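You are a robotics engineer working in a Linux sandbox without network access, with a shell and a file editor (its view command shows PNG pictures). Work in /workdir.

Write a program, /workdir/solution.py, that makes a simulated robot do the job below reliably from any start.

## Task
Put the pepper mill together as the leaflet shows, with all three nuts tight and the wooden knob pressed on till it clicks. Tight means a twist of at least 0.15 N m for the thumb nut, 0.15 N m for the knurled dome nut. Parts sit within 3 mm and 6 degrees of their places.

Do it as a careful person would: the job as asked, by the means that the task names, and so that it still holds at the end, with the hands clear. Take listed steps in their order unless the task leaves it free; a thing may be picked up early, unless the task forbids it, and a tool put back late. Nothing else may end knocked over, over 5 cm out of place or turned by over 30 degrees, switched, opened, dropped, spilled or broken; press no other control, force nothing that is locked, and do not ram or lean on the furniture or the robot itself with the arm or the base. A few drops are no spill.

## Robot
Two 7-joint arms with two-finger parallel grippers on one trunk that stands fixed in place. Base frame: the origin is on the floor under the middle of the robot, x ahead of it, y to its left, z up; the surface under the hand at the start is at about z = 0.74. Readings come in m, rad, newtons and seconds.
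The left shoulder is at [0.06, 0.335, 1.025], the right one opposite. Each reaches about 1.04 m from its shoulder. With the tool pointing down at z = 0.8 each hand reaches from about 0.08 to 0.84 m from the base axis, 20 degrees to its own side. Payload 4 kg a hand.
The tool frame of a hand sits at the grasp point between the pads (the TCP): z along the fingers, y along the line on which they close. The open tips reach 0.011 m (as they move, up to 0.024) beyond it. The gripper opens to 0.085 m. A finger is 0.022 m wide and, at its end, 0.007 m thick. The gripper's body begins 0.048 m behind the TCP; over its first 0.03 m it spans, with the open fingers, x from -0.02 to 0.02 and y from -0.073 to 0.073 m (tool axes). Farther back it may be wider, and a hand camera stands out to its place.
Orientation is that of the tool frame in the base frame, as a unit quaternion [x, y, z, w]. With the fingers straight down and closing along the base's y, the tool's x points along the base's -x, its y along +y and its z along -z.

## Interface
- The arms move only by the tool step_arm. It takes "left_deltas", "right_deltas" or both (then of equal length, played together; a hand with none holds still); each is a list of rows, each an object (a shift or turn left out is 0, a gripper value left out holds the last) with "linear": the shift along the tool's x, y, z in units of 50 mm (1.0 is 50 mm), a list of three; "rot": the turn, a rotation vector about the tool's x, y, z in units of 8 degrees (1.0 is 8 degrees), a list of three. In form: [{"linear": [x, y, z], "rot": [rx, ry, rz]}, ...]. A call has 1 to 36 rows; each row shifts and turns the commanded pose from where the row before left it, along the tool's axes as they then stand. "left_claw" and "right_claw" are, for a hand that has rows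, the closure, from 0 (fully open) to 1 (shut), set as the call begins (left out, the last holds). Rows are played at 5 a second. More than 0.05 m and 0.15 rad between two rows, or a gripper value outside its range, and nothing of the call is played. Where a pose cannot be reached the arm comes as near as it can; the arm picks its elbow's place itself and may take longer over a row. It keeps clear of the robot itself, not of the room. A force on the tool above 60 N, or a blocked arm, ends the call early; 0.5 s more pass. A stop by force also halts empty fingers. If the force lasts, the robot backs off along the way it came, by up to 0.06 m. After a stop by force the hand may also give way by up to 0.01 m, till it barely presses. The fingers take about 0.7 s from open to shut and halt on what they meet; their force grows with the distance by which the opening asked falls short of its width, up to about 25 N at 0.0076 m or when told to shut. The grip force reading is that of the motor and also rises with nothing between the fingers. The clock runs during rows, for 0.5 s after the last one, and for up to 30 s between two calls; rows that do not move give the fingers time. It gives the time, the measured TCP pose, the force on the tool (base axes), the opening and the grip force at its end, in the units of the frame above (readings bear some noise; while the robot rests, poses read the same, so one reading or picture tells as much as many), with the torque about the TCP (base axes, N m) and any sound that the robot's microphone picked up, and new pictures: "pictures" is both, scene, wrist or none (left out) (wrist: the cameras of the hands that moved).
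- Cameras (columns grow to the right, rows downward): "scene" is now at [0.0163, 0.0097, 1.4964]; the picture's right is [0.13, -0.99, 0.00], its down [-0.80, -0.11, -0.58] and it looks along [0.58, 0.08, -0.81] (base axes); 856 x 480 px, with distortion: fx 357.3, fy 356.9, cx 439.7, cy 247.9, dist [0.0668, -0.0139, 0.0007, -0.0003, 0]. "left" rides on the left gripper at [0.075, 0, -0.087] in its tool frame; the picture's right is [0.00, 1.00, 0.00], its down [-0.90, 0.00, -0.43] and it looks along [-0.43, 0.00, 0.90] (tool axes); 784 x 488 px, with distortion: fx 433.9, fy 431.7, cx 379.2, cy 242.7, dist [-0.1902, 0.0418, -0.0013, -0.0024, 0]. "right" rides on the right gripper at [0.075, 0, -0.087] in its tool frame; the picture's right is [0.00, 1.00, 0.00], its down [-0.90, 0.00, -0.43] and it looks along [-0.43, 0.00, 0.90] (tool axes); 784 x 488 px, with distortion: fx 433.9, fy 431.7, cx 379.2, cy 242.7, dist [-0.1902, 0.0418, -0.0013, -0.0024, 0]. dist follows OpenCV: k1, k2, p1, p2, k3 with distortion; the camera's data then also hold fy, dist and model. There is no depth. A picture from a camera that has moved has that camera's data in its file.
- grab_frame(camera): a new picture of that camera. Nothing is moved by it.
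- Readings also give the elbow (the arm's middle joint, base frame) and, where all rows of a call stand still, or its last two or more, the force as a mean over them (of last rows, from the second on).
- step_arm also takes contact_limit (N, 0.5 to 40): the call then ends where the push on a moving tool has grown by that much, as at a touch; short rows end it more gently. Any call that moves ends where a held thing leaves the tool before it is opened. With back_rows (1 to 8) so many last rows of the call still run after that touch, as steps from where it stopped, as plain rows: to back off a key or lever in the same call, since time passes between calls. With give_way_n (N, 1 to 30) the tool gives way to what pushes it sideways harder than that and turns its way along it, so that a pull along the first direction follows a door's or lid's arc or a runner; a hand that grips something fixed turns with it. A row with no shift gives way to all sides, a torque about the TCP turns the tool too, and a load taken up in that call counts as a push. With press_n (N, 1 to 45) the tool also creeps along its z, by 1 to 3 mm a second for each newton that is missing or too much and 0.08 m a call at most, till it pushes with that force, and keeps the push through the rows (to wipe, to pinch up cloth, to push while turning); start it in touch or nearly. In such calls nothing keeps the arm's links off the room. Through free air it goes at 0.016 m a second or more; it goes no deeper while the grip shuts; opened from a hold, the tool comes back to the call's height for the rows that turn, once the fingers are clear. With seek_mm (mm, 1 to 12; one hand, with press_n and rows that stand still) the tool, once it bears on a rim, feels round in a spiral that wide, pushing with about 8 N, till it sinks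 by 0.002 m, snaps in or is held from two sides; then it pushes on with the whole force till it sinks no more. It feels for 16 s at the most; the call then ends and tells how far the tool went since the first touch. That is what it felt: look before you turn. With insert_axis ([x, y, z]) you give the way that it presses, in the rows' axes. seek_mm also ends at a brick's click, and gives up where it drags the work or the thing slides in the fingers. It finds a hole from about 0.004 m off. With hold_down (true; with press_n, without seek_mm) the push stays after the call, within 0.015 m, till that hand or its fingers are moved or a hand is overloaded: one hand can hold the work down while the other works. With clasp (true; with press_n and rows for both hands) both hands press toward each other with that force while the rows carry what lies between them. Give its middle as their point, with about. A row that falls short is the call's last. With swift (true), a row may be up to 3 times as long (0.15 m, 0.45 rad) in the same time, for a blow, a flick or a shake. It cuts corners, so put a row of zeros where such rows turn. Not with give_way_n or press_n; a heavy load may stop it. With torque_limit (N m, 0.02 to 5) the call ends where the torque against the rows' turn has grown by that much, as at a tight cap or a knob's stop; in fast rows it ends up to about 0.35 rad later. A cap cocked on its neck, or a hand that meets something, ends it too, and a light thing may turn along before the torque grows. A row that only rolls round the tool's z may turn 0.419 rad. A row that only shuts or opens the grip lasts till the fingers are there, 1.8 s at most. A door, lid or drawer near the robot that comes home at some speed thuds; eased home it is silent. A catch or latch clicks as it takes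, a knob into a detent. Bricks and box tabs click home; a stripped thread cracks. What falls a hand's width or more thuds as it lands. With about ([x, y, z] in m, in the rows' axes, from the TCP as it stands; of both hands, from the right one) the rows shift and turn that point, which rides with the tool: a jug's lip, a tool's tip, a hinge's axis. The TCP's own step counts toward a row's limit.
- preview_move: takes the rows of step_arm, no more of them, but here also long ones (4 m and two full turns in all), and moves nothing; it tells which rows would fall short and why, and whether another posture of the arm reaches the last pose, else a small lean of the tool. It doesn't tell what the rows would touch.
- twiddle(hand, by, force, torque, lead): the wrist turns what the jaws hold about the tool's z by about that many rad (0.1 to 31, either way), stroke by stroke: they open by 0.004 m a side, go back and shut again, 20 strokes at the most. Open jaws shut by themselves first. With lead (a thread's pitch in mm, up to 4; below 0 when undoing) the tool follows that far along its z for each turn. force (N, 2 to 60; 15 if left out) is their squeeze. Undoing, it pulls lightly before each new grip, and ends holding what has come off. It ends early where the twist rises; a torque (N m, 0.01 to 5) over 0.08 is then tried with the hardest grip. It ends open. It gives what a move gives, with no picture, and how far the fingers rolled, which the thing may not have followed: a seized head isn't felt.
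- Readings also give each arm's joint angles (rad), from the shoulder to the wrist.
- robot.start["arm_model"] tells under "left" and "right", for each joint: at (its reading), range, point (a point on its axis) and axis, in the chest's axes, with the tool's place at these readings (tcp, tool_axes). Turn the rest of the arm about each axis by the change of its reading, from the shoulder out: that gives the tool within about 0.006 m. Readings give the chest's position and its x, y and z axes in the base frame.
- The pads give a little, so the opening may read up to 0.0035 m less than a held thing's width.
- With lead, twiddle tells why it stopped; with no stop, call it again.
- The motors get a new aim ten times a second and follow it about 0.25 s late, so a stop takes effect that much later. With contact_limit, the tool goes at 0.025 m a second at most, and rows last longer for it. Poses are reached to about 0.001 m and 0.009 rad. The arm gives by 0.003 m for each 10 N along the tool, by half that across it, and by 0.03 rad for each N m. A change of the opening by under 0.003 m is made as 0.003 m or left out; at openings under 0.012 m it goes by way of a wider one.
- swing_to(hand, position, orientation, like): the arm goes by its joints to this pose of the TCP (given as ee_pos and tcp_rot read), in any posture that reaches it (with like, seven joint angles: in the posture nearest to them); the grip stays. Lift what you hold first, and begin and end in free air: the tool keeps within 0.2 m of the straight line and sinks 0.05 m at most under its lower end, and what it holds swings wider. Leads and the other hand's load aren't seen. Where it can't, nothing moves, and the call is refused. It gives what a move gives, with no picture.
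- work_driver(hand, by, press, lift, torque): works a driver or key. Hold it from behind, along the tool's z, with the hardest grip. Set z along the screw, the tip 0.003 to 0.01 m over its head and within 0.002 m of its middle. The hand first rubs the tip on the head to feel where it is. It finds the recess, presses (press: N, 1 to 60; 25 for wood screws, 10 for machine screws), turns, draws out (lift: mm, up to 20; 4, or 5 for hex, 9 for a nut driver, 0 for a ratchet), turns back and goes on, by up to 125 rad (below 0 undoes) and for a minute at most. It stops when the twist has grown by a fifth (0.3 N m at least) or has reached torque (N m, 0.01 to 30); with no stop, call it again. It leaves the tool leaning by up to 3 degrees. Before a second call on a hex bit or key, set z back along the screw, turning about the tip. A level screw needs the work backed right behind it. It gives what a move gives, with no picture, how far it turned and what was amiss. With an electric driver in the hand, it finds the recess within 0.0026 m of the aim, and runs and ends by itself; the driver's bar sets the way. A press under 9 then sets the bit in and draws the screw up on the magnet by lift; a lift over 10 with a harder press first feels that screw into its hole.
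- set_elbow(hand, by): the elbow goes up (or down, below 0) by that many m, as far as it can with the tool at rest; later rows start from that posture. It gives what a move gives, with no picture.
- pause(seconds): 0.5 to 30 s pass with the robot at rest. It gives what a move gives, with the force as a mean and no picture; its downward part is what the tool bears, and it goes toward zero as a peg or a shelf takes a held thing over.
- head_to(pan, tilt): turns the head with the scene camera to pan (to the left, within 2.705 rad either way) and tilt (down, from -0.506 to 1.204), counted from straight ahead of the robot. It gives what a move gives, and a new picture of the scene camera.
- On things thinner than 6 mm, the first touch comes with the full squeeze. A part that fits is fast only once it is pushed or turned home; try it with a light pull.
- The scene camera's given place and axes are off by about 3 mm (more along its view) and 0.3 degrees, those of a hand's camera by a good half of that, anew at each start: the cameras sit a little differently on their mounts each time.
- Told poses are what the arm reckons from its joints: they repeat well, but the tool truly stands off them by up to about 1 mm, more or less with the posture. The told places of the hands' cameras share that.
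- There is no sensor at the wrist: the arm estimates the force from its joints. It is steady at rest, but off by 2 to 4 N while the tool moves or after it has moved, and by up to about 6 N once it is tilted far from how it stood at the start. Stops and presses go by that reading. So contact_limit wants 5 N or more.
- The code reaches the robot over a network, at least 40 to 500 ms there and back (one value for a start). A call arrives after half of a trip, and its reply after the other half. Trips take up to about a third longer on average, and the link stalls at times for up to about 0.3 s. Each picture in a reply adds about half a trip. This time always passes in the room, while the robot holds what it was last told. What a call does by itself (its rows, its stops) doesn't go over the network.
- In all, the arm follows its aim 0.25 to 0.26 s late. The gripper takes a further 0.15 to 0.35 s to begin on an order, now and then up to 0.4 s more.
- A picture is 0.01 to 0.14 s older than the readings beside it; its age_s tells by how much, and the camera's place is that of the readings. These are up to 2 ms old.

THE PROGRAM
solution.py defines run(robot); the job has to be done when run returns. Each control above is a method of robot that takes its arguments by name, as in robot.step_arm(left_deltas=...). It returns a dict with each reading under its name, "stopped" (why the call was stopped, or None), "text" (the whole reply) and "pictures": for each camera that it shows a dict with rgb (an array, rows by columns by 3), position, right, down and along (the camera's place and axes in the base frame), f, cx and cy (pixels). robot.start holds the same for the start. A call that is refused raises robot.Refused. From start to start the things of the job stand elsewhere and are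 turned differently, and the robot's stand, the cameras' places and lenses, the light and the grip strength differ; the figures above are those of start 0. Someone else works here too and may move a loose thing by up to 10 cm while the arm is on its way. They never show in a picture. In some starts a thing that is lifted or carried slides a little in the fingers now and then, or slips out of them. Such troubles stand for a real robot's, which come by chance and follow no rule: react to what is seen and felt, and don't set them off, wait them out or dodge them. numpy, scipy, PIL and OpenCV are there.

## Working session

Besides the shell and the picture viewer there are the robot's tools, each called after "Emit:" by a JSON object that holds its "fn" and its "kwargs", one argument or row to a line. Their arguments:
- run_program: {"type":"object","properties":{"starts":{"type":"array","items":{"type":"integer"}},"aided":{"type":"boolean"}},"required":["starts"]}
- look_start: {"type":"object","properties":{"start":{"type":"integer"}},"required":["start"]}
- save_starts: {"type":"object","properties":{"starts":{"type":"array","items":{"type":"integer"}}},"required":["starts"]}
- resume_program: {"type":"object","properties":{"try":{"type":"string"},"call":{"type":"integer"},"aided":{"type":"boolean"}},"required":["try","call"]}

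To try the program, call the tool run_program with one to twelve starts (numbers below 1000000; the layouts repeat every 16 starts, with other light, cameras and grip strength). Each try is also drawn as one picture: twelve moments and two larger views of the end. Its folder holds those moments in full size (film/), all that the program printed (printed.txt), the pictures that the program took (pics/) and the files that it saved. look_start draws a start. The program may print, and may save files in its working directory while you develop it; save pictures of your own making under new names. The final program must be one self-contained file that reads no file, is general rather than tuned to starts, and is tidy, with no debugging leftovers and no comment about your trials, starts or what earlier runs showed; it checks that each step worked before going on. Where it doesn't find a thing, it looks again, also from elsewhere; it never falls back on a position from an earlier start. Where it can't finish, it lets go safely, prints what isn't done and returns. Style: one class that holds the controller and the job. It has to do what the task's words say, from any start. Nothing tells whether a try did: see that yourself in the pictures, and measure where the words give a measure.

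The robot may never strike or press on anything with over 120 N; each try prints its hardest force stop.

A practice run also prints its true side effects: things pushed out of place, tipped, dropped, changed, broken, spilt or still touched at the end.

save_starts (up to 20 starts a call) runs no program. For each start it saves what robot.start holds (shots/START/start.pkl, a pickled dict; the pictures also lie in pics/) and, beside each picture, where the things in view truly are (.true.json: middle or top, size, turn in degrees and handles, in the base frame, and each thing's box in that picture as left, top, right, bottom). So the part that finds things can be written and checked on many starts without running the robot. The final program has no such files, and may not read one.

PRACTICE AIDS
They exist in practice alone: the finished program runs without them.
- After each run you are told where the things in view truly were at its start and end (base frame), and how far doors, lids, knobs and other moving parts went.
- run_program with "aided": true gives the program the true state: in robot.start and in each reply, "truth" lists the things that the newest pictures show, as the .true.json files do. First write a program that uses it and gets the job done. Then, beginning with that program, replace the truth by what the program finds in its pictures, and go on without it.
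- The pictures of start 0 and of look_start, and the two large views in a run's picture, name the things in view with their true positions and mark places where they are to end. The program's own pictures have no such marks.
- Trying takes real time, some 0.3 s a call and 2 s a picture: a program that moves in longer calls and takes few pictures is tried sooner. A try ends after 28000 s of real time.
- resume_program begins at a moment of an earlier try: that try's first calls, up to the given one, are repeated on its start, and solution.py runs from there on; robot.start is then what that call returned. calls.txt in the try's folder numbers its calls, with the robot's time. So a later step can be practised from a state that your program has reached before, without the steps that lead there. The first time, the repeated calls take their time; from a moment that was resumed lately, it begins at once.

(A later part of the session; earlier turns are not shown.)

```bash
cd /workdir && cat dev/explore.py dev/t_search.py dev/lib.py dev/base.py dev/gv.py
```

```text
NAMES={'pepper mill case':'case','mill drawer':'drawer','square outer burr':'burr','mill shaft':'shaft','cone burr':'cone','copper hopper':'hopper','mill bridge':'bridge','brass bush':'bush','steel collar':'collar','mill crank':'crank','thumb nut':'nut','knurled dome nut':'dome','wooden crank knob':'knob'}
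MID={'case':(0,5,67.5),'drawer':(0,44.5,17),'burr':(0,0,15),'shaft':(0,0,54.5),'cone':(0,0,21),'hopper':(0,0,20),'bridge':(0,0,4),'bush':(0,0,8.5),'collar':(0,0,4),'crank':(37.5,0,13),'nut':(0,0,7),'dome':(0,0,9.5),'knob':(0,0,17)}
def tpose(t):
    k=NAMES[t['name']]; return pose(np.array(t['centre'])*1000)@turn(Z*t['yaw'])@pose(-np.array(MID[k],float))
CAMERA=np.array([75.,0,-87]); SIGHT=unit([-0.43,0,0.903])
def eye_pose(target,distance,yaw,tilt):
    R=pointing_down(yaw,tilt-25.5); return placed(R,np.array(target)-R[:3,:3]@(CAMERA+distance*SIGHT))
np.set_printoptions(precision=1,suppress=True,linewidth=200)
# width, tips, lean
GR={'burr':(40,(0,0,17)),'shaft':(10,(0,0,62)),'cone':(18,(0,0,29)),'bridge':(24,(0,0,-3)),'nut':(24.5,(0,0,2)),'bush':(23,(0,0,9)),'collar':(34,(0,0,1.2)),'crank':(21,(12,0,1)),'dome':(25,(0,0,2)),'knob':(30,(0,0,14)),'hopper':(2,(0,-34.6,23)),'drawer':(6,(-21,3,16))}
SEAT={'drawer':shift(0,-60,8),'burr':shift(z=58),'shaft':shift(z=50),'cone':shift(z=64),'hopper':shift(z=74),'bridge':shift(z=115),'nut1':shift(50,0,123),'nut2':shift(-50,0,123),'bush':shift(z=115),'collar':shift(z=132),'crank':shift(z=140),'dome':shift(z=148),'knob':shift(78,0,148)}
OTHER={'left':'right','right':'left'}
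def kind(n): return n.rstrip('12')
def hold(k,h):
    w,tip=GR[k]; R=pointing_down(180*(h=='left'))
    if k=='hopper': R=turn(X*20.5)@R
    return placed(R,np.array(tip)-tip_reach(w)*R[:3,2])
class Dev(MillBuilder):
    KEEP=('mount','P','done','inhand')
    def setup(s): s.P={}; s.done=[]; s.inhand=None
    def say(s,*a): print('   #',*a,file=s.robot.log,flush=True)
    def ck(s,tag):
        _pickle.dump({k:getattr(s,k) for k in s.KEEP},open(f'ck_{tag}_{s.robot.n}.pkl','wb')); s.say('CHECKPOINT',tag,s.robot.n)
    def tr(s,tag=''):
        for t in s.state.get('truth') or []:
            if t['name'] in NAMES and norm(np.array(t['centre'][:2])*1000-s.P['case'][:2,3])<130: s.say('truth',tag,NAMES[t['name']],carry(inverse(s.P['case']),np.array(t['centre'])*1000),t['yaw'],t['tilt'],t['foot_top_z'])
    def best(s,h,cands,key=lambda c:c):
        r0=180-np.degrees(s.state[h+'_joint angles'][6])
        return min(cands,key=lambda c:(s.strain(h,key(c))>1)*100+s.strain(h,key(c))+abs(posture(h,s.shoulder[h],key(c))[2]-r0)/200)
    def route(s,h,T,z=985):
        a=s.aim[h]; return s.path(h,[placed(a,(*a[:2,3],max(a[2,3],z))),placed(T,(*T[:2,3],max(T[2,3],z))),T])
    def rest(s,h): return moved(s.watch(h,150)@shift(z=-70),Z*50)
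    def watch(s,h,z,x=0):
        C=s.P['case']; return eye_pose(carry(C,(x,0,z)),250,bearing(C[:3,0])+(15 if h=='left' else 165),62)
    def settle(s,h,T,n=3):
        for i in range(n):
            e=T@inverse(s.tool(h)); d=T[:3,3]-s.tool(h)[:3,3]
            s.say('settle',d,turn_vector(e))
            if norm(d[:2])<0.3: break
            s.go(h,moved(placed(e@s.aim[h],s.aim[h][:3,3]),d))
    def survey(s):
        for t in s.robot.start['truth']:
            k=NAMES.get(t['name'])
            if k: s.P[k if k!='nut' else 'nut2' if 'nut1' in s.P else 'nut1']=tpose(t)
        vs={h:[s.view_of(h,s.robot.start['pictures'][h])] for h in HANDS}
        for x,y,yaw,tilt in((460,260,22,10),(720,290,22,22),(620,190,-75,25)):
            s.play({h:s.path(h,[eye_pose((x,y*SIDE[h]+40,740),370,yaw*SIDE[h],tilt)]) for h in HANDS})
            for h in HANDS: vs[h].append(s.look(h))
        s.look('scene')
        for h in HANDS: s.say(h,s.calibrate(h,vs[h]),s.mount[h][:3,3])
        s.P['case']=refine([vs[h][-1] for h in HANDS],SHAPES['case'],s.P['case'],(4,4,1,.1,.1,2))
    def pick(s,h,n):
        k=kind(n); S=SHAPES[k]; w=GR[k][0]; T=s.P[n]; G=hold(k,h); o=OTHER[h]
        syms={'drawer':[0],'crank':[0],'bridge':[0,180],'burr':[0,90,180,270],'shaft':[0,90,180,270]}.get(k,range(0,360,15))
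        T=s.best(h,[T@turn(Z*a) for a in syms],lambda T:T@G)
        g=T@G; mid=carry(T,S.middle); yaw=lean_and_yaw(g)[1]
        top=eye_pose(mid,200 if k not in('drawer','shaft') else 240,yaw,0)
        s.play({h:s.route(h,top),o:s.route(o,s.rest(o))},{h:85}); vs=[s.look(h)]
        s.go(h,moved(g,Z*70)); vs.append(s.look(h))
        if k=='shaft': vs=vs[1:]
        scr=[(HOLDER,T)] if k=='shaft' else []
        T1=refine(vs,S,T,(3,3,1,.3,.3,3 if len(syms)<5 and k!='shaft' else .01),screens=scr); s.say('fit',n,T1[:3,3]-T[:3,3],support(vs,S,T1,scr))
        T=T1; g=T@G
        s.go(h,moved(g,Z*20-g[:3,2]*8),opening=w+16); s.settle(h,moved(g,Z*20-g[:3,2]*8),1)
        s.go(h,moved(s.aim[h],-Z*20+g[:3,2]*8),contact_limit=8,pace=5)
        v=s.look(h); t=[t for t in s.state['truth'] if NAMES.get(t['name'])==k]
        if t and norm(tpose(t[0])[:3,3]-T[:3,3])>8: s.say('MOVED'); s.P[n]=tpose(t[0]); return s.pick(h,n)
        s.set_fingers(h,0); s.inhand=inverse(s.tool(h))@T; s.say('gripped',s.gap(h),s.inhand[:3,3],inverse(G)[:3,3])
        s.inhand[:3,3]-=Y*carry(s.inhand,GR[k][1])[1]
        s.go(h,moved(s.aim[h],Z*45),pace=15)
    def gauge(s,h,n):
        S=SHAPES[kind(n)]; vs=[s.look(h),s.look(OTHER[h])]; C=s.P['case']; tool=s.tool(h)
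        rel={m:inverse(C)@s.P[m] for m in s.done if m in('shaft','hopper','bridge','nut1','nut2','collar','crank','burr')}
        mid=carry(C,(0,0,100))
        def layout(x):
            M=nudged(C,x[:6]); th=[(SHAPES['case'],M),(S,tool@nudged(s.inhand,x[6:12],S.middle))]
            for m,T in rel.items(): th.append((SHAPES[kind(m)],M@(nudged(T,np.r_[0,0,x[18:22]]) if m=='shaft' else T)))
            return th,[vs[0].T,nudged(pose(),x[12:18],mid)@vs[1].T]
        rnd=kind(n) not in('drawer','crank','bridge','burr')
        x,e=adjust(vs,layout,[3,3,1,.2,.2,2, 2,2,2,3,3,.01 if rnd else 2, 2,2,2,.3,.3,.3, 1,1,1,.1],(8,6,4,2.5,1.5,1.5))
        th,cams=layout(x); s.say('gauge',x[:6],x[6:12],x[12:18],x[18:])
        s.P['case']=th[0][1]; s.inhand=inverse(tool)@th[1][1]
        for (m,_),(_,T) in zip(rel.items(),th[2:]): s.P[m]=T
        _pickle.dump({'th':[(k,T) for k,(_,T) in zip(['case',kind(n)]+[kind(m) for m in rel],th)],'cams':cams},open(f'g{s.robot.n:03d}.pkl','wb'))
    def goal(s,n,dz,xy=(0,0)):
        T=s.P['case']@shift(*xy,dz)@SEAT[n]
        return T@inverse(s.inhand)
    def height(s,h,n): return (inverse(s.P['case'])@s.tool(h)@s.inhand)[:3,3]
    def hover(s,h,n,top):
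        o=OTHER[h]; dz=top+14-SEAT[n][2,3]
        s.play({h:s.route(h,s.goal(n,dz),1000),o:s.route(o,s.watch(o,top,SEAT[n][0,3]),1000)},{o:85})
        s.gauge(h,n)
        xy=(0,0)
        if 'shaft' in s.done and n in('cone','bush','collar','crank','dome'): xy=carry(inverse(s.P['case'])@s.P['shaft'],(0,0,100))[:2]; s.say('shaft tip',xy)
        s.go(h,s.goal(n,dz-11,xy),pace=6); s.settle(h,s.goal(n,dz-11,xy))
    def down(s,h,n,z,pace=2,limit=6):
        r=s.go(h,moved(s.aim[h],Z*(z-s.height(h,n)[2])),pace=pace,contact_limit=limit); s.say('down',n,z,'->',s.height(h,n),s.force(h),r['stopped']); return r['stopped']
    def release(s,h,n):
        s.look(OTHER[h]); s.set_fingers(h,GR[kind(n)][0]+12); s.go(h,s.aim[h]@shift(z=-25),moved(s.aim[h]@shift(z=-25),Z*50),pace=15)
        s.P[n]=s.P['case']@SEAT[n]; s.done.append(n); s.look(h); s.look(OTHER[h]); s.tr(n)
    def drawer(s):
        h='left'; s.pick(h,'drawer'); T=lambda y,z=2:s.goal('drawer',z,(0,y))
        s.play({h:s.route(h,T(-125),930),'right':s.route('right',s.watch('right',30)@shift(z=-30))})
        s.gauge(h,'drawer'); s.go(h,T(-112)); s.settle(h,T(-112))
        s.go(h,moved(s.aim[h],s.P['case'][:3,1]*70),pace=5,contact_limit=7); s.say(s.height(h,'drawer')); s.look('right')
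        s.set_fingers(h,18); s.go(h,moved(s.aim[h],Z*45))
        C=s.P['case']; P=lambda y,z:C@placed(pointing_down(-90),(0,y,z))
        s.go(h,P(-150,90),P(-150,35),opening=0)
        s.go(h,P(-60-18-11+1,35),pace=5,contact_limit=8); s.say(carry(inverse(C),s.tool(h)[:3,3]),s.force(h))
        s.look('right'); s.tr('flush')
        for y in (-85,-82,-79): s.go(h,P(y,35),pace=3); s.say(carry(inverse(C),s.tool(h)[:3,3]),s.force(h)); s.look('right'); s.tr(y)
        s.go(h,P(-110,40),P(-120,150)); s.P['drawer']=C@SEAT['drawer']; s.done.append('drawer'); s.look(h); s.look('right'); s.tr('drawer')
    def simple(s,h,n,top,ends):
        s.pick(h,n); s.ck('held'+n); s.hover(h,n,top); s.ck('over'+n)
        for z,pace in ends:
            if s.down(h,n,z,pace): break
        s.release(h,n)
    def tw(s,h,**k):
        r=s.note(s.robot.twiddle(hand=h,**k)); s.aim[h]=s.tool(h); s.say('tw',carry(inverse(s.P['case']),s.tool(h)[:3,3]),lean_and_yaw(s.tool(h))); return r
    def nut(s,n):
        h='right'; o=OTHER[h]
        s.pick(h,n); s.ck('held'+n); s.hover(h,n,135); s.ck('over'+n)
        s.down(h,n,118,1.0); s.look(o); s.ck('on'+n)
        s.go(o,s.aim[o]@shift(z=-40))
        s.tw(h,by=6.3,force=15,lead=1.0); s.look(o); s.tr()
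        if n=='nut1': s.tw(h,by=18,force=15); s.look(o); s.tr()
        else:
            for i in range(4):
                roll=180-np.degrees(s.state[h+'_joint angles'][6]); a=s.aim[h]; back=roll-25
                k=int(np.ceil(abs(back)/23.5)); s.play({h:[a]*3+[a@turn(-Z*back*(j+1)/k) for j in range(k)]},{h:33})
                a=s.aim[h]; s.play({h:[a]*5+[a@turn(Z*23.5*(j+1))@shift(z=23.5*(j+1)/360) for j in range(13)]},{h:19},torque_limit=0.15)
            s.look(o); s.tr()
        for i in range(3):
            r=s.tw(h,by=31,force=15,torque=0.25,lead=1.0); s.look(o); s.tr()
            if r['stopped']: break
        s.ck('tw'+n); s.release(h,n)
    def dome(s,holdit):
        h='right'; o=OTHER[h]; n='dome'
        s.pick(h,n); s.ck('held'+n); s.hover(h,n,160); s.ck('over'+n)
        s.down(h,n,143,1.0); s.look(o); s.ck('on'+n); C=s.P['case']
        if holdit:
            z=s.height(h,n)[2]; s.release(h,n)
            R=C@pointing_down(180,60); grip=placed(R,carry(C,(78,0,157))-R[:3,2]*17)
            s.play({h:s.route(h,grip@shift(z=-50),1000)}); s.look(h); s.go(h,grip,opening=25,pace=8); s.set_fingers(h,0); s.look(h)
            h,o=o,h; g=C@shift(z=z)@hold('dome',h)
            s.play({h:s.route(h,moved(g,Z*30),1000)},{h:37}); s.go(h,g,pace=5,contact_limit=8); s.settle(h,g,1)
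        else: s.go(o,s.aim[o]@shift(z=-40))
        s.tw(h,by=3,force=15,lead=1.0); s.look(o); s.tr()
        for i in range(4 if holdit else 2):
            r=s.tw(h,by=31 if holdit else 6,force=15,torque=0.25,lead=1.0); s.look(o); s.tr()
            if r['stopped']: break
        s.release(h,n)
        if holdit: s.set_fingers(o,30); s.go(o,s.aim[o]@shift(z=-50)); s.go(h,s.rest(h))
    def knob(s):
        h='right'; o=OTHER[h]; n='knob'
        s.pick(h,n); s.hover(h,n,166); s.ck('over'+n)
        s.down(h,n,143,1.0); s.look(o); s.tr()
        for f in (10,20,30):
            r=s.play({h:[s.aim[h]]*6},press_n=f); s.say(f,s.height(h,n),s.force(h),[k for k in r if k not in s.robot.start]); s.look(o); s.tr()
        s.release(h,n)
    def main(s):
        if not s.P: s.survey()
        y=bearing(s.P['case'][:3,0]); A=abs(y+85)<1.5 and abs(s.P['case'][0,3]-571)<5; B=y>-60
        if not(A or B): return
        for n,f in [('drawer',s.drawer),('shaft',lambda:s.simple('left','shaft',84,[(66,4),(40,1.5)])),
                    ('bridge',lambda:s.simple('right','bridge',160,[(138,5),(110,1.5)])),
                    ('bush',lambda:s.simple('right','bush',160,[(135,2),(125,4),(110,1.5)])),
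                    ('collar',lambda:s.simple('right','collar',160,[(126,1.5)])),
                    ('crank',lambda:s.simple('right','crank',160,[(135,1.2)])),
                    ('dome',lambda:s.dome(B)),('knob',s.knob)]:
            if n not in s.done and (A or n!='drawer'): s.ck(n); f()
        s.ck('end')
def run(robot):
    r=_Recorder(robot); d=Dev(r)
    if _CK: vars(d).update(_CK)
    d.main(); print('wall',_time.time()-r.t0)
from lib import *
import resource
MID['drawer']=(0,43.5,17)
def survey_views(d,last=9):
    fs=[f for f in sorted(glob.glob(d+'/v0*.pkl')) if int(f[-8:-5])<=last and f[-5]!='s']
    o=Off(d); vs=[o.view(f) for f in fs]
    for h in HANDS:
        own=[v for v in vs if v.camera==h]; t=np.concatenate([table_tones(v) for v in own]); tint=np.median(t[t[:,1]>np.percentile(t[:,1],45)],0)[:2]
        for v in own: balance(v,tint)
    return vs,L(d+'/v000s.pkl')['truth']
if __name__=='__main__':
  for s in sys.argv[1:]:
    vs,tr=survey_views(glob.glob(f'../runs/00[59]_start{s}')[0],9 if int(s) not in (9,11,12,14) else 6); t0=time.time()
    F=evidence(vs,(620,50),(360,580))
    mc,C=search(F,'case',1,2)[0]; ml,Lf=search(F,'leaflet',1,2)[0]; bs=search(F,'board',2,1)
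    for v in vs: v.screens=v.screens+[(SHAPES['case'],C),(SHAPES['leaflet'],Lf)]
    F=evidence(vs,(620,50),(360,580)); cands=[]
    for k in ('drawer','hopper','bridge','crank','burr','cone','collar','knob','dome','nut','bush'):
        cands+=[(m,k,T) for m,T in search(F,k,5 if k in('nut','bush','dome','cone') else 3,2)]
    sh=[(upright_shaft(vs,carry(B@turn(Z*a),(90,86,0))),B@turn(Z*a)) for _,B in bs for a in (0,90,180,270)]
    sh.sort(key=lambda e:-e[0][0]); cands.append((sh[0][0][0],'shaft',sh[0][0][1]))
    got=[(mc,'case',C)]
    for m,k,T in sorted(cands,key=lambda c:-c[0]):
        if sum(g[1]==k for g in got)<1+(k=='nut') and not any(overlap(k,T,g[1],g[2]) for g in got): got.append((m,k,T))
    out=[]
    for m,k,T in got:
        c=carry(T,SHAPES[k].middle); ts=[t for t in tr if NAMES.get(t['name'])==k]
        if not ts: out.append(f'{k} {m:.2f}?'); continue
        t=min(ts,key=lambda t:norm(np.array(t['centre'])*1000-c)); e=norm(np.array(t['centre'])*1000-c)
        dy=abs(wrapped(bearing(T[:3,0])-t['yaw'],PERIOD[k])) if k in PERIOD else 0
        out.append(f"{k} {m:.2f}"+(f" WRONG{np.round(c[:2]).astype(int)}" if e>15 else f"({e:.0f})" if e>6 else "")+(f" YAW{dy:.0f}" if dy>5 else "")+(f" T{angle(T[:3,2],Z):.0f}/{t['tilt']}" if abs(angle(T[:3,2],Z)-t['tilt'])>15 else ""))
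    print('start',s,f'leaf {ml:.2f}',Lf[:2,3].round(),round(bearing(Lf[:3,0])),'boards',*[f'{m:.2f}' for m,_ in bs],'holder',carry(inverse(sh[0][1]),sh[0][0][1][:3,3]).round(),f'2nd {sh[1][0][0]:.2f} {time.time()-t0:.0f}s\n  ',' | '.join(out),flush=True)
import glob,pickle,sys,time,json
for f in sorted(glob.glob('/workdir/src/[a-y]_*.py')): exec(compile(open(f).read(),f,'exec'))
from meas import L,tile
np.set_printoptions(precision=2,suppress=True,linewidth=200)
NAMES={'pepper mill case':'case','mill drawer':'drawer','square outer burr':'burr','mill shaft':'shaft','cone burr':'cone','copper hopper':'hopper','mill bridge':'bridge','brass bush':'bush','steel collar':'collar','mill crank':'crank','thumb nut':'nut','knurled dome nut':'dome','wooden crank knob':'knob'}
MID={'case':(0,5,67.5),'drawer':(0,44.5,17),'burr':(0,0,15),'shaft':(0,0,54.5),'cone':(0,0,21),'hopper':(0,0,20),'bridge':(0,0,4),'bush':(0,0,8.5),'collar':(0,0,4),'crank':(37.5,0,13),'nut':(0,0,7),'dome':(0,0,9.5),'knob':(0,0,17)}
def tpose(t):
    k=NAMES[t['name']]; return pose(np.array(t['centre'])*1000)@turn(Z*t['yaw'])@pose(-np.array(MID[k],float))
def toolT(st,h): return pose(np.array(st[h+'_ee_pos'])*1000,Rotation.from_quat(st[h+'_tcp_rot']).as_matrix())
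def loadview(f,h=None,corr=np.eye(4)):
    a=L(f); v=make_view(a['pic'],corr); v.raw=a['pic']['rgb']; v.truth=a.get('truth'); v.st=a['st']
    v.screens=[(gripper(a['st'][k+'_finger_gap']*1000),toolT(a['st'],k)) for k in('left','right')]
    return v
def overlay(v,things,size=420,pad=12,screens=(),gamma=0.7,box=None,dots=True):
    pts=[]
    for k,(s,T) in enumerate(things):
        p,w=outline(v,s,T,[*screens,*things[:k],*things[k+1:]])
        if len(p):
            px,n=in_picture(v,T,s.edges[p]); o,c=nearest_edges(v,px,n,2.0); pts.append(np.c_[px,o,c])
    pts=np.concatenate(pts) if pts else np.array([[392,244,0,0.]])
    lo,hi=(pts[:,:2].min(0)-pad,pts[:,:2].max(0)+pad) if box is None else (np.array(box[:2]),np.array(box[2:]))
    k=size/max(hi-lo); c=(lo+hi)/2; wh=np.ceil((hi-lo)*k).astype(int)
    M=np.array([[-k,0,wh[0]/2+k*c[0]],[0,-k,wh[1]/2+k*c[1]]])
    im=cv2.warpAffine((255*(v.raw/255.)**gamma).astype(np.uint8),M,tuple(wh),flags=cv2.INTER_CUBIC)
    for x,y,o,cl in pts if dots else []:
        q=M@[x,y,1]; cv2.circle(im,(int(q[0]*16),int(q[1]*16)),16,(0,255,0) if abs(o)<0.8 and cl>0.3 else (255,0,255) if cl>0.3 else (0,120,255),-1,cv2.LINE_AA,4)
    return im
def label(im,t):
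    cv2.putText(im,t,(2,12),0,0.45,(0,0,0),3); cv2.putText(im,t,(2,12),0,0.45,(255,255,0),1); return im
def show(T): return f"p{T[:3,3]} tilt {angle(T[:3,2],Z):.1f} yaw {bearing(T[:3,0]):.1f}"

def startview(s,h):
    st=pickle.load(open(f'/workdir/shots/{s}/start.pkl','rb')); v=make_view(st['pictures'][h]); v.raw=st['pictures'][h]['rgb']; v.st=st; return v
class Off(MillBuilder):
    """offline: a recorded run"""
    def __init__(s,d):
        s.d=d; s.files=sorted(glob.glob(d+'/v[0-9]*.pkl')); s.mount={h:np.eye(4) for h in HANDS}; s.cache={}
        s.cal={}
        for h in HANDS:
            vs=[s.view(f) for f in s.files if f[-5]==h[0]][:3]; s.cal[h]=s.calibrate(h,vs)
    def view(s,f):
        if f not in s.cache:
            if len(s.cache)>30: s.cache.clear()
            a=L(f); s.state=a['st']; cam={'l':'left','r':'right','s':'scene'}[f[-5]]
            v=s.view_of(cam,a['pic']); v.raw=a['pic']['rgb']; v.truth=a['truth']; v.st=a['st']; v.who=a['who']; v.n=int(f[-8:-5]); s.cache[f]=v
        return s.cache[f]
    def at(s,n,c=''):
        return s.view([f for f in s.files if int(f[-8:-5])==n and c in f[-5]][0])
    def pairs(s):
        ls=[l.split() for l in open(s.d+'/printed.txt') if l[0].isdigit()]
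        for a,b in zip(ls[::2],ls[1::2]):
            vs=[s.at(int(a[0])),s.at(int(b[0]))]
            c=on_level(vs[0],vs[0].centre,755)[0]
            t=min([t for t in vs[0].truth if NAMES.get(t['name'])==a[2]],key=lambda t:norm(np.array(t['centre'])*1000-c))
            yield a[2],vs,t
import time, pickle
import numpy as np, cv2
from scipy.spatial.transform import Rotation as Rot
from PIL import Image

def unit(v):
    v=np.asarray(v,float); return v/np.linalg.norm(v)
def rotv(v): return Rot.from_rotvec(np.asarray(v,float)).as_matrix()
def down(yaw=0.,pitch=0.):
    """tool pointing down, camera on the side opposite to heading yaw; pitch>0 points the fingers toward the heading"""
    return rotv([0,0,yaw])@rotv([0,-pitch,0])@np.diag([-1.,1.,-1.])
CAM=np.array([0.075,0,-0.087])
class B:
    def __init__(s,robot):
        s.r=robot; s.last=robot.start; s.n=0; s.st=dict(robot.start)
    def upd(s,o):
        s.last=o; s.st.update(o); return o
    def pose(s,h):
        return np.array(s.st[h+'_ee_pos']),Rot.from_quat(s.st[h+'_tcp_rot']).as_matrix()
    def rows(s,h,way,step=0.04,turn=0.12):
        p,R=s.pose(h); out=[]
        for q,Q in way:
            q=np.asarray(q,float); w=Rot.from_matrix(R.T@Q).as_rotvec()
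            n=max(1,int(np.ceil(max(np.linalg.norm(q-p)/step,np.linalg.norm(w)/turn))))
            d=(q-p)/n
            for i in range(n):
                out.append({'linear':(R.T@d/0.05).tolist(),'rot':(np.degrees(w/n)/8).tolist()})
                R=R@rotv(w/n)
            p=q
        return out
    def go(s,h,p,R=None,step=0.04,turn=0.12,claw=None,pictures=None,**k):
        if R is None: R=s.pose(h)[1]
        rows=s.rows(h,[(p,R)],step,turn)
        while rows:
            a={h+'_deltas':rows[:36]}; rows=rows[36:]
            if claw is not None: a[h+'_claw']=claw
            if pictures and not rows: a['pictures']=pictures
            o=s.upd(s.r.step_arm(**a,**k))
            if o['stopped']: print('STOP',o['stopped']); break
        q,Q=s.pose(h)
        print(h,'go',np.round(p,4),'err',np.round((q-p)*1000,1),np.round(np.degrees(Rot.from_matrix(R@Q.T).as_rotvec()),2),'F',s.st[h+'_force'],'t',s.st['time'])
        return o
    def snap(s,h,name):
        o=s.r.grab_frame(camera=h); pic=o['pictures'][h]
        pickle.dump({'pic':pic,'truth':o.get('truth'),'st':{k:v for k,v in s.st.items() if k not in('pictures','text','arm_model')}},open(name+'.pkl','wb'))
        Image.fromarray(pic['rgb']).save(name+'.png')
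        return pic
    def camat(s,h,c,yaw,pitch):
        R=down(yaw,pitch); return s.go(h,np.asarray(c)-R@CAM,R)
    def lookat(s,h,t,dist,yaw,tilt,name=None):
        """camera axis through t; tilt = angle of the view from straight down (deg)"""
        R=down(np.radians(yaw),np.radians(tilt-25.5)); a=R@unit([-0.43,0,0.903])
        s.go(h,np.asarray(t)-a*dist-R@CAM,R)
        if name: s.snap(h,name)
from lib import *
def gv(d,n,size=640,dots=True,only=None):
    g=pickle.load(open(f'{d}/g{n:03d}.pkl','rb')); ims=[]
    for i,m in enumerate((n-1,n)):
        v=loadview(glob.glob(f'{d}/v{m:03d}?.pkl')[0]); v.T=g['cams'][i]
        ims.append(overlay(v,[(SHAPES[k],T) for k,T in g['th']],size,dots=dots))
    return ims
if __name__=='__main__':
    d='../runs/'+sys.argv[1]; ims=[]
    for n in sys.argv[2:]: ims+=gv(d,int(n))
    tile(ims,2)
```

View /workdir/start0/pics/000_scene.png

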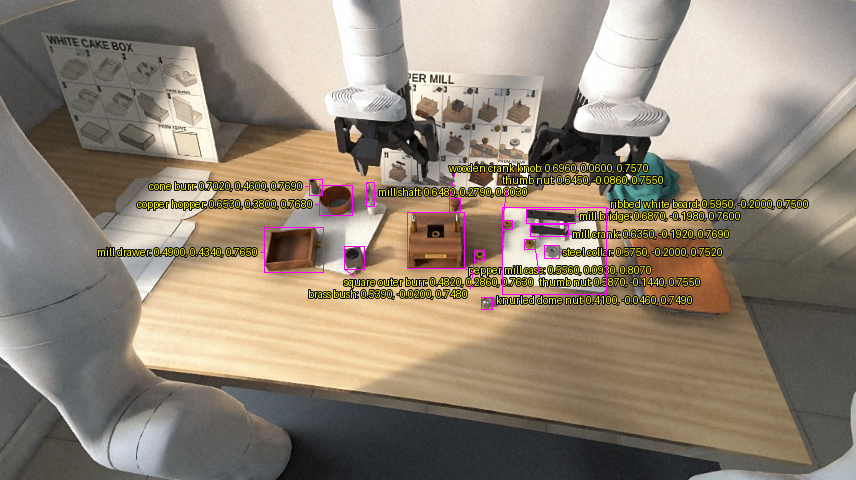

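```bash
cd /workdir && ls runs runs/009_start2 | head -80; cat dev/truth.py dev/meas.py; cat shots/0/pics/*scene*.true.json | head -60
```

```text
runs:
002_start0
003_start0
004_start0
005_start11
005_start12
005_start14
005_start9
006_start0
007_start0
008_start0
009_start17
009_start19
009_start2
009_start20
009_start21
009_start22
009_start24
009_start26
009_start28
009_start29
009_start31
009_start7

runs/009_start2:
calls.txt
ck_bridge_64.pkl
ck_bush_87.pkl
ck_collar_110.pkl
ck_crank_133.pkl
ck_dome_156.pkl
ck_drawer_10.pkl
ck_end_212.pkl
ck_heldbridge_74.pkl
ck_heldbush_97.pkl
ck_heldcollar_120.pkl
ck_heldcrank_143.pkl
ck_helddome_166.pkl
ck_heldshaft_52.pkl
ck_knob_185.pkl
ck_ondome_175.pkl
ck_overbridge_80.pkl
ck_overbush_104.pkl
ck_overcollar_127.pkl
ck_overcrank_150.pkl
ck_overdome_173.pkl
ck_overknob_199.pkl
ck_overshaft_57.pkl
ck_shaft_42.pkl
film
film.png
g024.pkl
g055.pkl
g077.pkl
g100.pkl
g123.pkl
g146.pkl
g169.pkl
g198.pkl
log.txt
pics
printed.txt
solution.py
v000l.pkl
v000r.pkl
v000s.pkl
v002l.pkl
v003r.pkl
v005l.pkl
v006r.pkl
v008l.pkl
v009r.pkl
v010s.pkl
v012l.pkl
v014l.pkl
v018l.pkl
v023l.pkl
v024r.pkl
v028r.pkl
v033r.pkl
import json
def load(s):
    th={}
    for c in ['scene','left','right']:
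        d=json.load(open(f'/workdir/shots/{s}/pics/000_{c}.true.json'))
        for t in d['things']:
            th[(t['name'],tuple(t['centre']))]=t
    return list(th.values())
if __name__=='__main__':
    by={}
    for s in range(16):
        for t in load(s): by.setdefault(t['name'],[]).append((s,t))
    for n,l in by.items():
        print(n,l[0][1]['size'],{k for s,t in l for k in t}-{'name','centre','size','yaw','tilt','foot_top_z','box'})
        print('   ',' | '.join(f"{s}:{t['centre'][0]:.2f},{t['centre'][1]:.2f},{t['centre'][2]:.3f} y{t['yaw']:.0f}"+(f" T{t['tilt']}" if t['tilt'] else '') for s,t in l))
import numpy as np, cv2, pickle
from scipy.spatial.transform import Rotation as Rot
from PIL import Image
def L(f):
    a=pickle.load(open(f if f.endswith('.pkl') else f+'.pkl','rb'))
    if 'png' in a['pic']: a['pic']['rgb']=cv2.imdecode(a['pic']['png'],1)
    return a
def proj(pic,P):
    R=np.stack([pic['right'],pic['down'],pic['along']]); q=(P-pic['position'])@R.T
    x,y=q[...,0]/q[...,2],q[...,1]/q[...,2]; k1,k2,p1,p2,k3=pic['dist']; r=x*x+y*y; g=1+r*(k1+r*(k2+r*k3))
    return np.stack([pic['f']*(x*g+2*p1*x*y+p2*(r+2*x*x))+pic['cx'],pic['fy']*(y*g+p1*(r+2*y*y)+2*p2*x*y)+pic['cy']],-1)
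def rect(pic,o,u,v,ur,vr,s=6,step=10,gamma=1):
    """plane o+a*u+b*v (mm), grid every step mm; v is up"""
    a=np.arange(ur[0],ur[1],1/s); b=np.arange(vr[1],vr[0],-1/s)
    P=np.asarray(o)+(a[None,:,None]*np.asarray(u)+b[:,None,None]*np.asarray(v))/1000
    m=proj(pic,P).astype(np.float32); im=cv2.remap(pic['rgb'],m[...,0],m[...,1],cv2.INTER_CUBIC)
    im=(255*(im/255.)**gamma).astype(np.uint8)
    ov=im.copy()
    for x in range(int(np.ceil(ur[0]/step))*step,int(ur[1]),step):
        c=int(round((x-ur[0])*s)); cv2.line(ov,(c,0),(c,im.shape[0]),(0,255,255),1); cv2.putText(im,str(x),(c+2,10),0,0.35,(0,255,0),1);cv2.putText(ov,str(x),(c+2,10),0,0.35,(0,255,0),1)
    for y in range(int(np.ceil(vr[0]/step))*step,int(vr[1]),step):
        c=int(round((vr[1]-y)*s)); cv2.line(ov,(0,c),(im.shape[1],c),(0,255,255),1); cv2.putText(im,str(y),(2,c-2),0,0.35,(0,255,0),1);cv2.putText(ov,str(y),(2,c-2),0,0.35,(0,255,0),1)
    return cv2.addWeighted(im,0.65,ov,0.35,0)
def tile(ims,cols,out='/tmp/a.png'):
    w=max(i.shape[1] for i in ims);h=max(i.shape[0] for i in ims)
    rows=[ims[i:i+cols] for i in range(0,len(ims),cols)]
    rs=[]
    for r in rows:
        hh=max(i.shape[0] for i in r); rs.append(np.hstack([np.pad(i,((0,hh-i.shape[0]+2),(0,2),(0,0))) for i in r]))
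    W=max(r.shape[1] for r in rs)
    Image.fromarray(np.vstack([np.pad(r,((0,0),(0,W-r.shape[1]),(0,0))) for r in rs])).save(out)
def tool(st,h): return np.array(st[h+'_ee_pos']),Rot.from_quat(st[h+'_tcp_rot']).as_matrix()
{"time_s": 0.0, "things": [{"name": "pepper mill case", "centre": [0.556, 0.093, 0.807], "size": [0.14, 0.13, 0.135], "yaw": -82.0, "tilt": 0, "foot_top_z": [0.74, 0.875], "box": [407, 212, 464, 268]}, {"name": "mill drawer", "centre": [0.49, 0.434, 0.765], "size": [0.102, 0.125, 0.034], "yaw": 15.0, "tilt": 0, "foot_top_z": [0.748, 0.782], "box": [264, 227, 323, 272]}, {"name": "square outer burr", "centre": [0.482, 0.286, 0.763], "size": [0.04, 0.04, 0.03], "yaw": 20.0, "tilt": 0, "foot_top_z": [0.748, 0.778], "box": [344, 246, 364, 269]}, {"name": "mill shaft", "centre": [0.648, 0.279, 0.803], "size": [0.01, 0.01, 0.109], "yaw": -99.0, "tilt": 0, "foot_top_z": [0.748, 0.857], "box": [366, 182, 374, 206]}, {"name": "cone burr", "centre": [0.702, 0.46, 0.769], "size": [0.028, 0.026, 0.042], "yaw": 162.0, "tilt": 0, "foot_top_z": [0.748, 0.79], "box": [309, 179, 322, 195]}, {"name": "copper hopper", "centre": [0.653, 0.38, 0.768], "size": [0.085, 0.083, 0.04], "yaw": -99.0, "tilt": 0, "foot_top_z": [0.748, 0.788], "box": [319, 185, 352, 215]}, {"name": "mill bridge", "centre": [0.687, -0.198, 0.76], "size": [0.126, 0.024, 0.008], "yaw": -90.0, "tilt": 0, "foot_top_z": [0.756, 0.764], "box": [526, 209, 575, 223]}, {"name": "brass bush", "centre": [0.539, -0.02, 0.748], "size": [0.023, 0.022, 0.017], "yaw": 118.0, "tilt": 0, "foot_top_z": [0.74, 0.757], "box": [474, 250, 484, 260]}, {"name": "steel collar", "centre": [0.575, -0.2, 0.752], "size": [0.034, 0.032, 0.008], "yaw": -90.0, "tilt": 0, "foot_top_z": [0.748, 0.756], "box": [544, 245, 559, 258]},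 {"name": "mill crank", "centre": [0.635, -0.192, 0.769], "size": [0.097, 0.022, 0.026], "yaw": -90.0, "tilt": 0, "foot_top_z": [0.756, 0.782], "box": [530, 224, 568, 236]}, {"name": "thumb nut", "centre": [0.645, -0.086, 0.755], "size": [0.025, 0.025, 0.014], "yaw": -44.0, "tilt": 0, "foot_top_z": [0.748, 0.762], "box": [502, 220, 512, 229]}, {"name": "thumb nut", "centre": [0.587, -0.144, 0.755], "size": [0.025, 0.025, 0.014], "yaw": 100.0, "tilt": 0, "foot_top_z": [0.748, 0.762], "box": [524, 239, 535, 249]}, {"name": "knurled dome nut", "centre": [0.41, -0.046, 0.749], "size": [0.025, 0.025, 0.019], "yaw": -45.0, "tilt": 0, "foot_top_z": [0.74, 0.759], "box": [481, 297, 492, 309]}, {"name": "wooden crank knob", "centre": [0.696, 0.06, 0.757], "size": [0.03, 0.03, 0.034], "yaw": -33.0, "tilt": 0, "foot_top_z": [0.74, 0.774], "box": [449, 198, 460, 212]}, {"name": "ribbed white board", "centre": [0.595, -0.2, 0.75], "size": [0.24, 0.24, 0.02], "yaw": -90.0, "tilt": 0, "foot_top_z": [0.74, 0.76], "box": [502, 207, 606, 294]}]}
```

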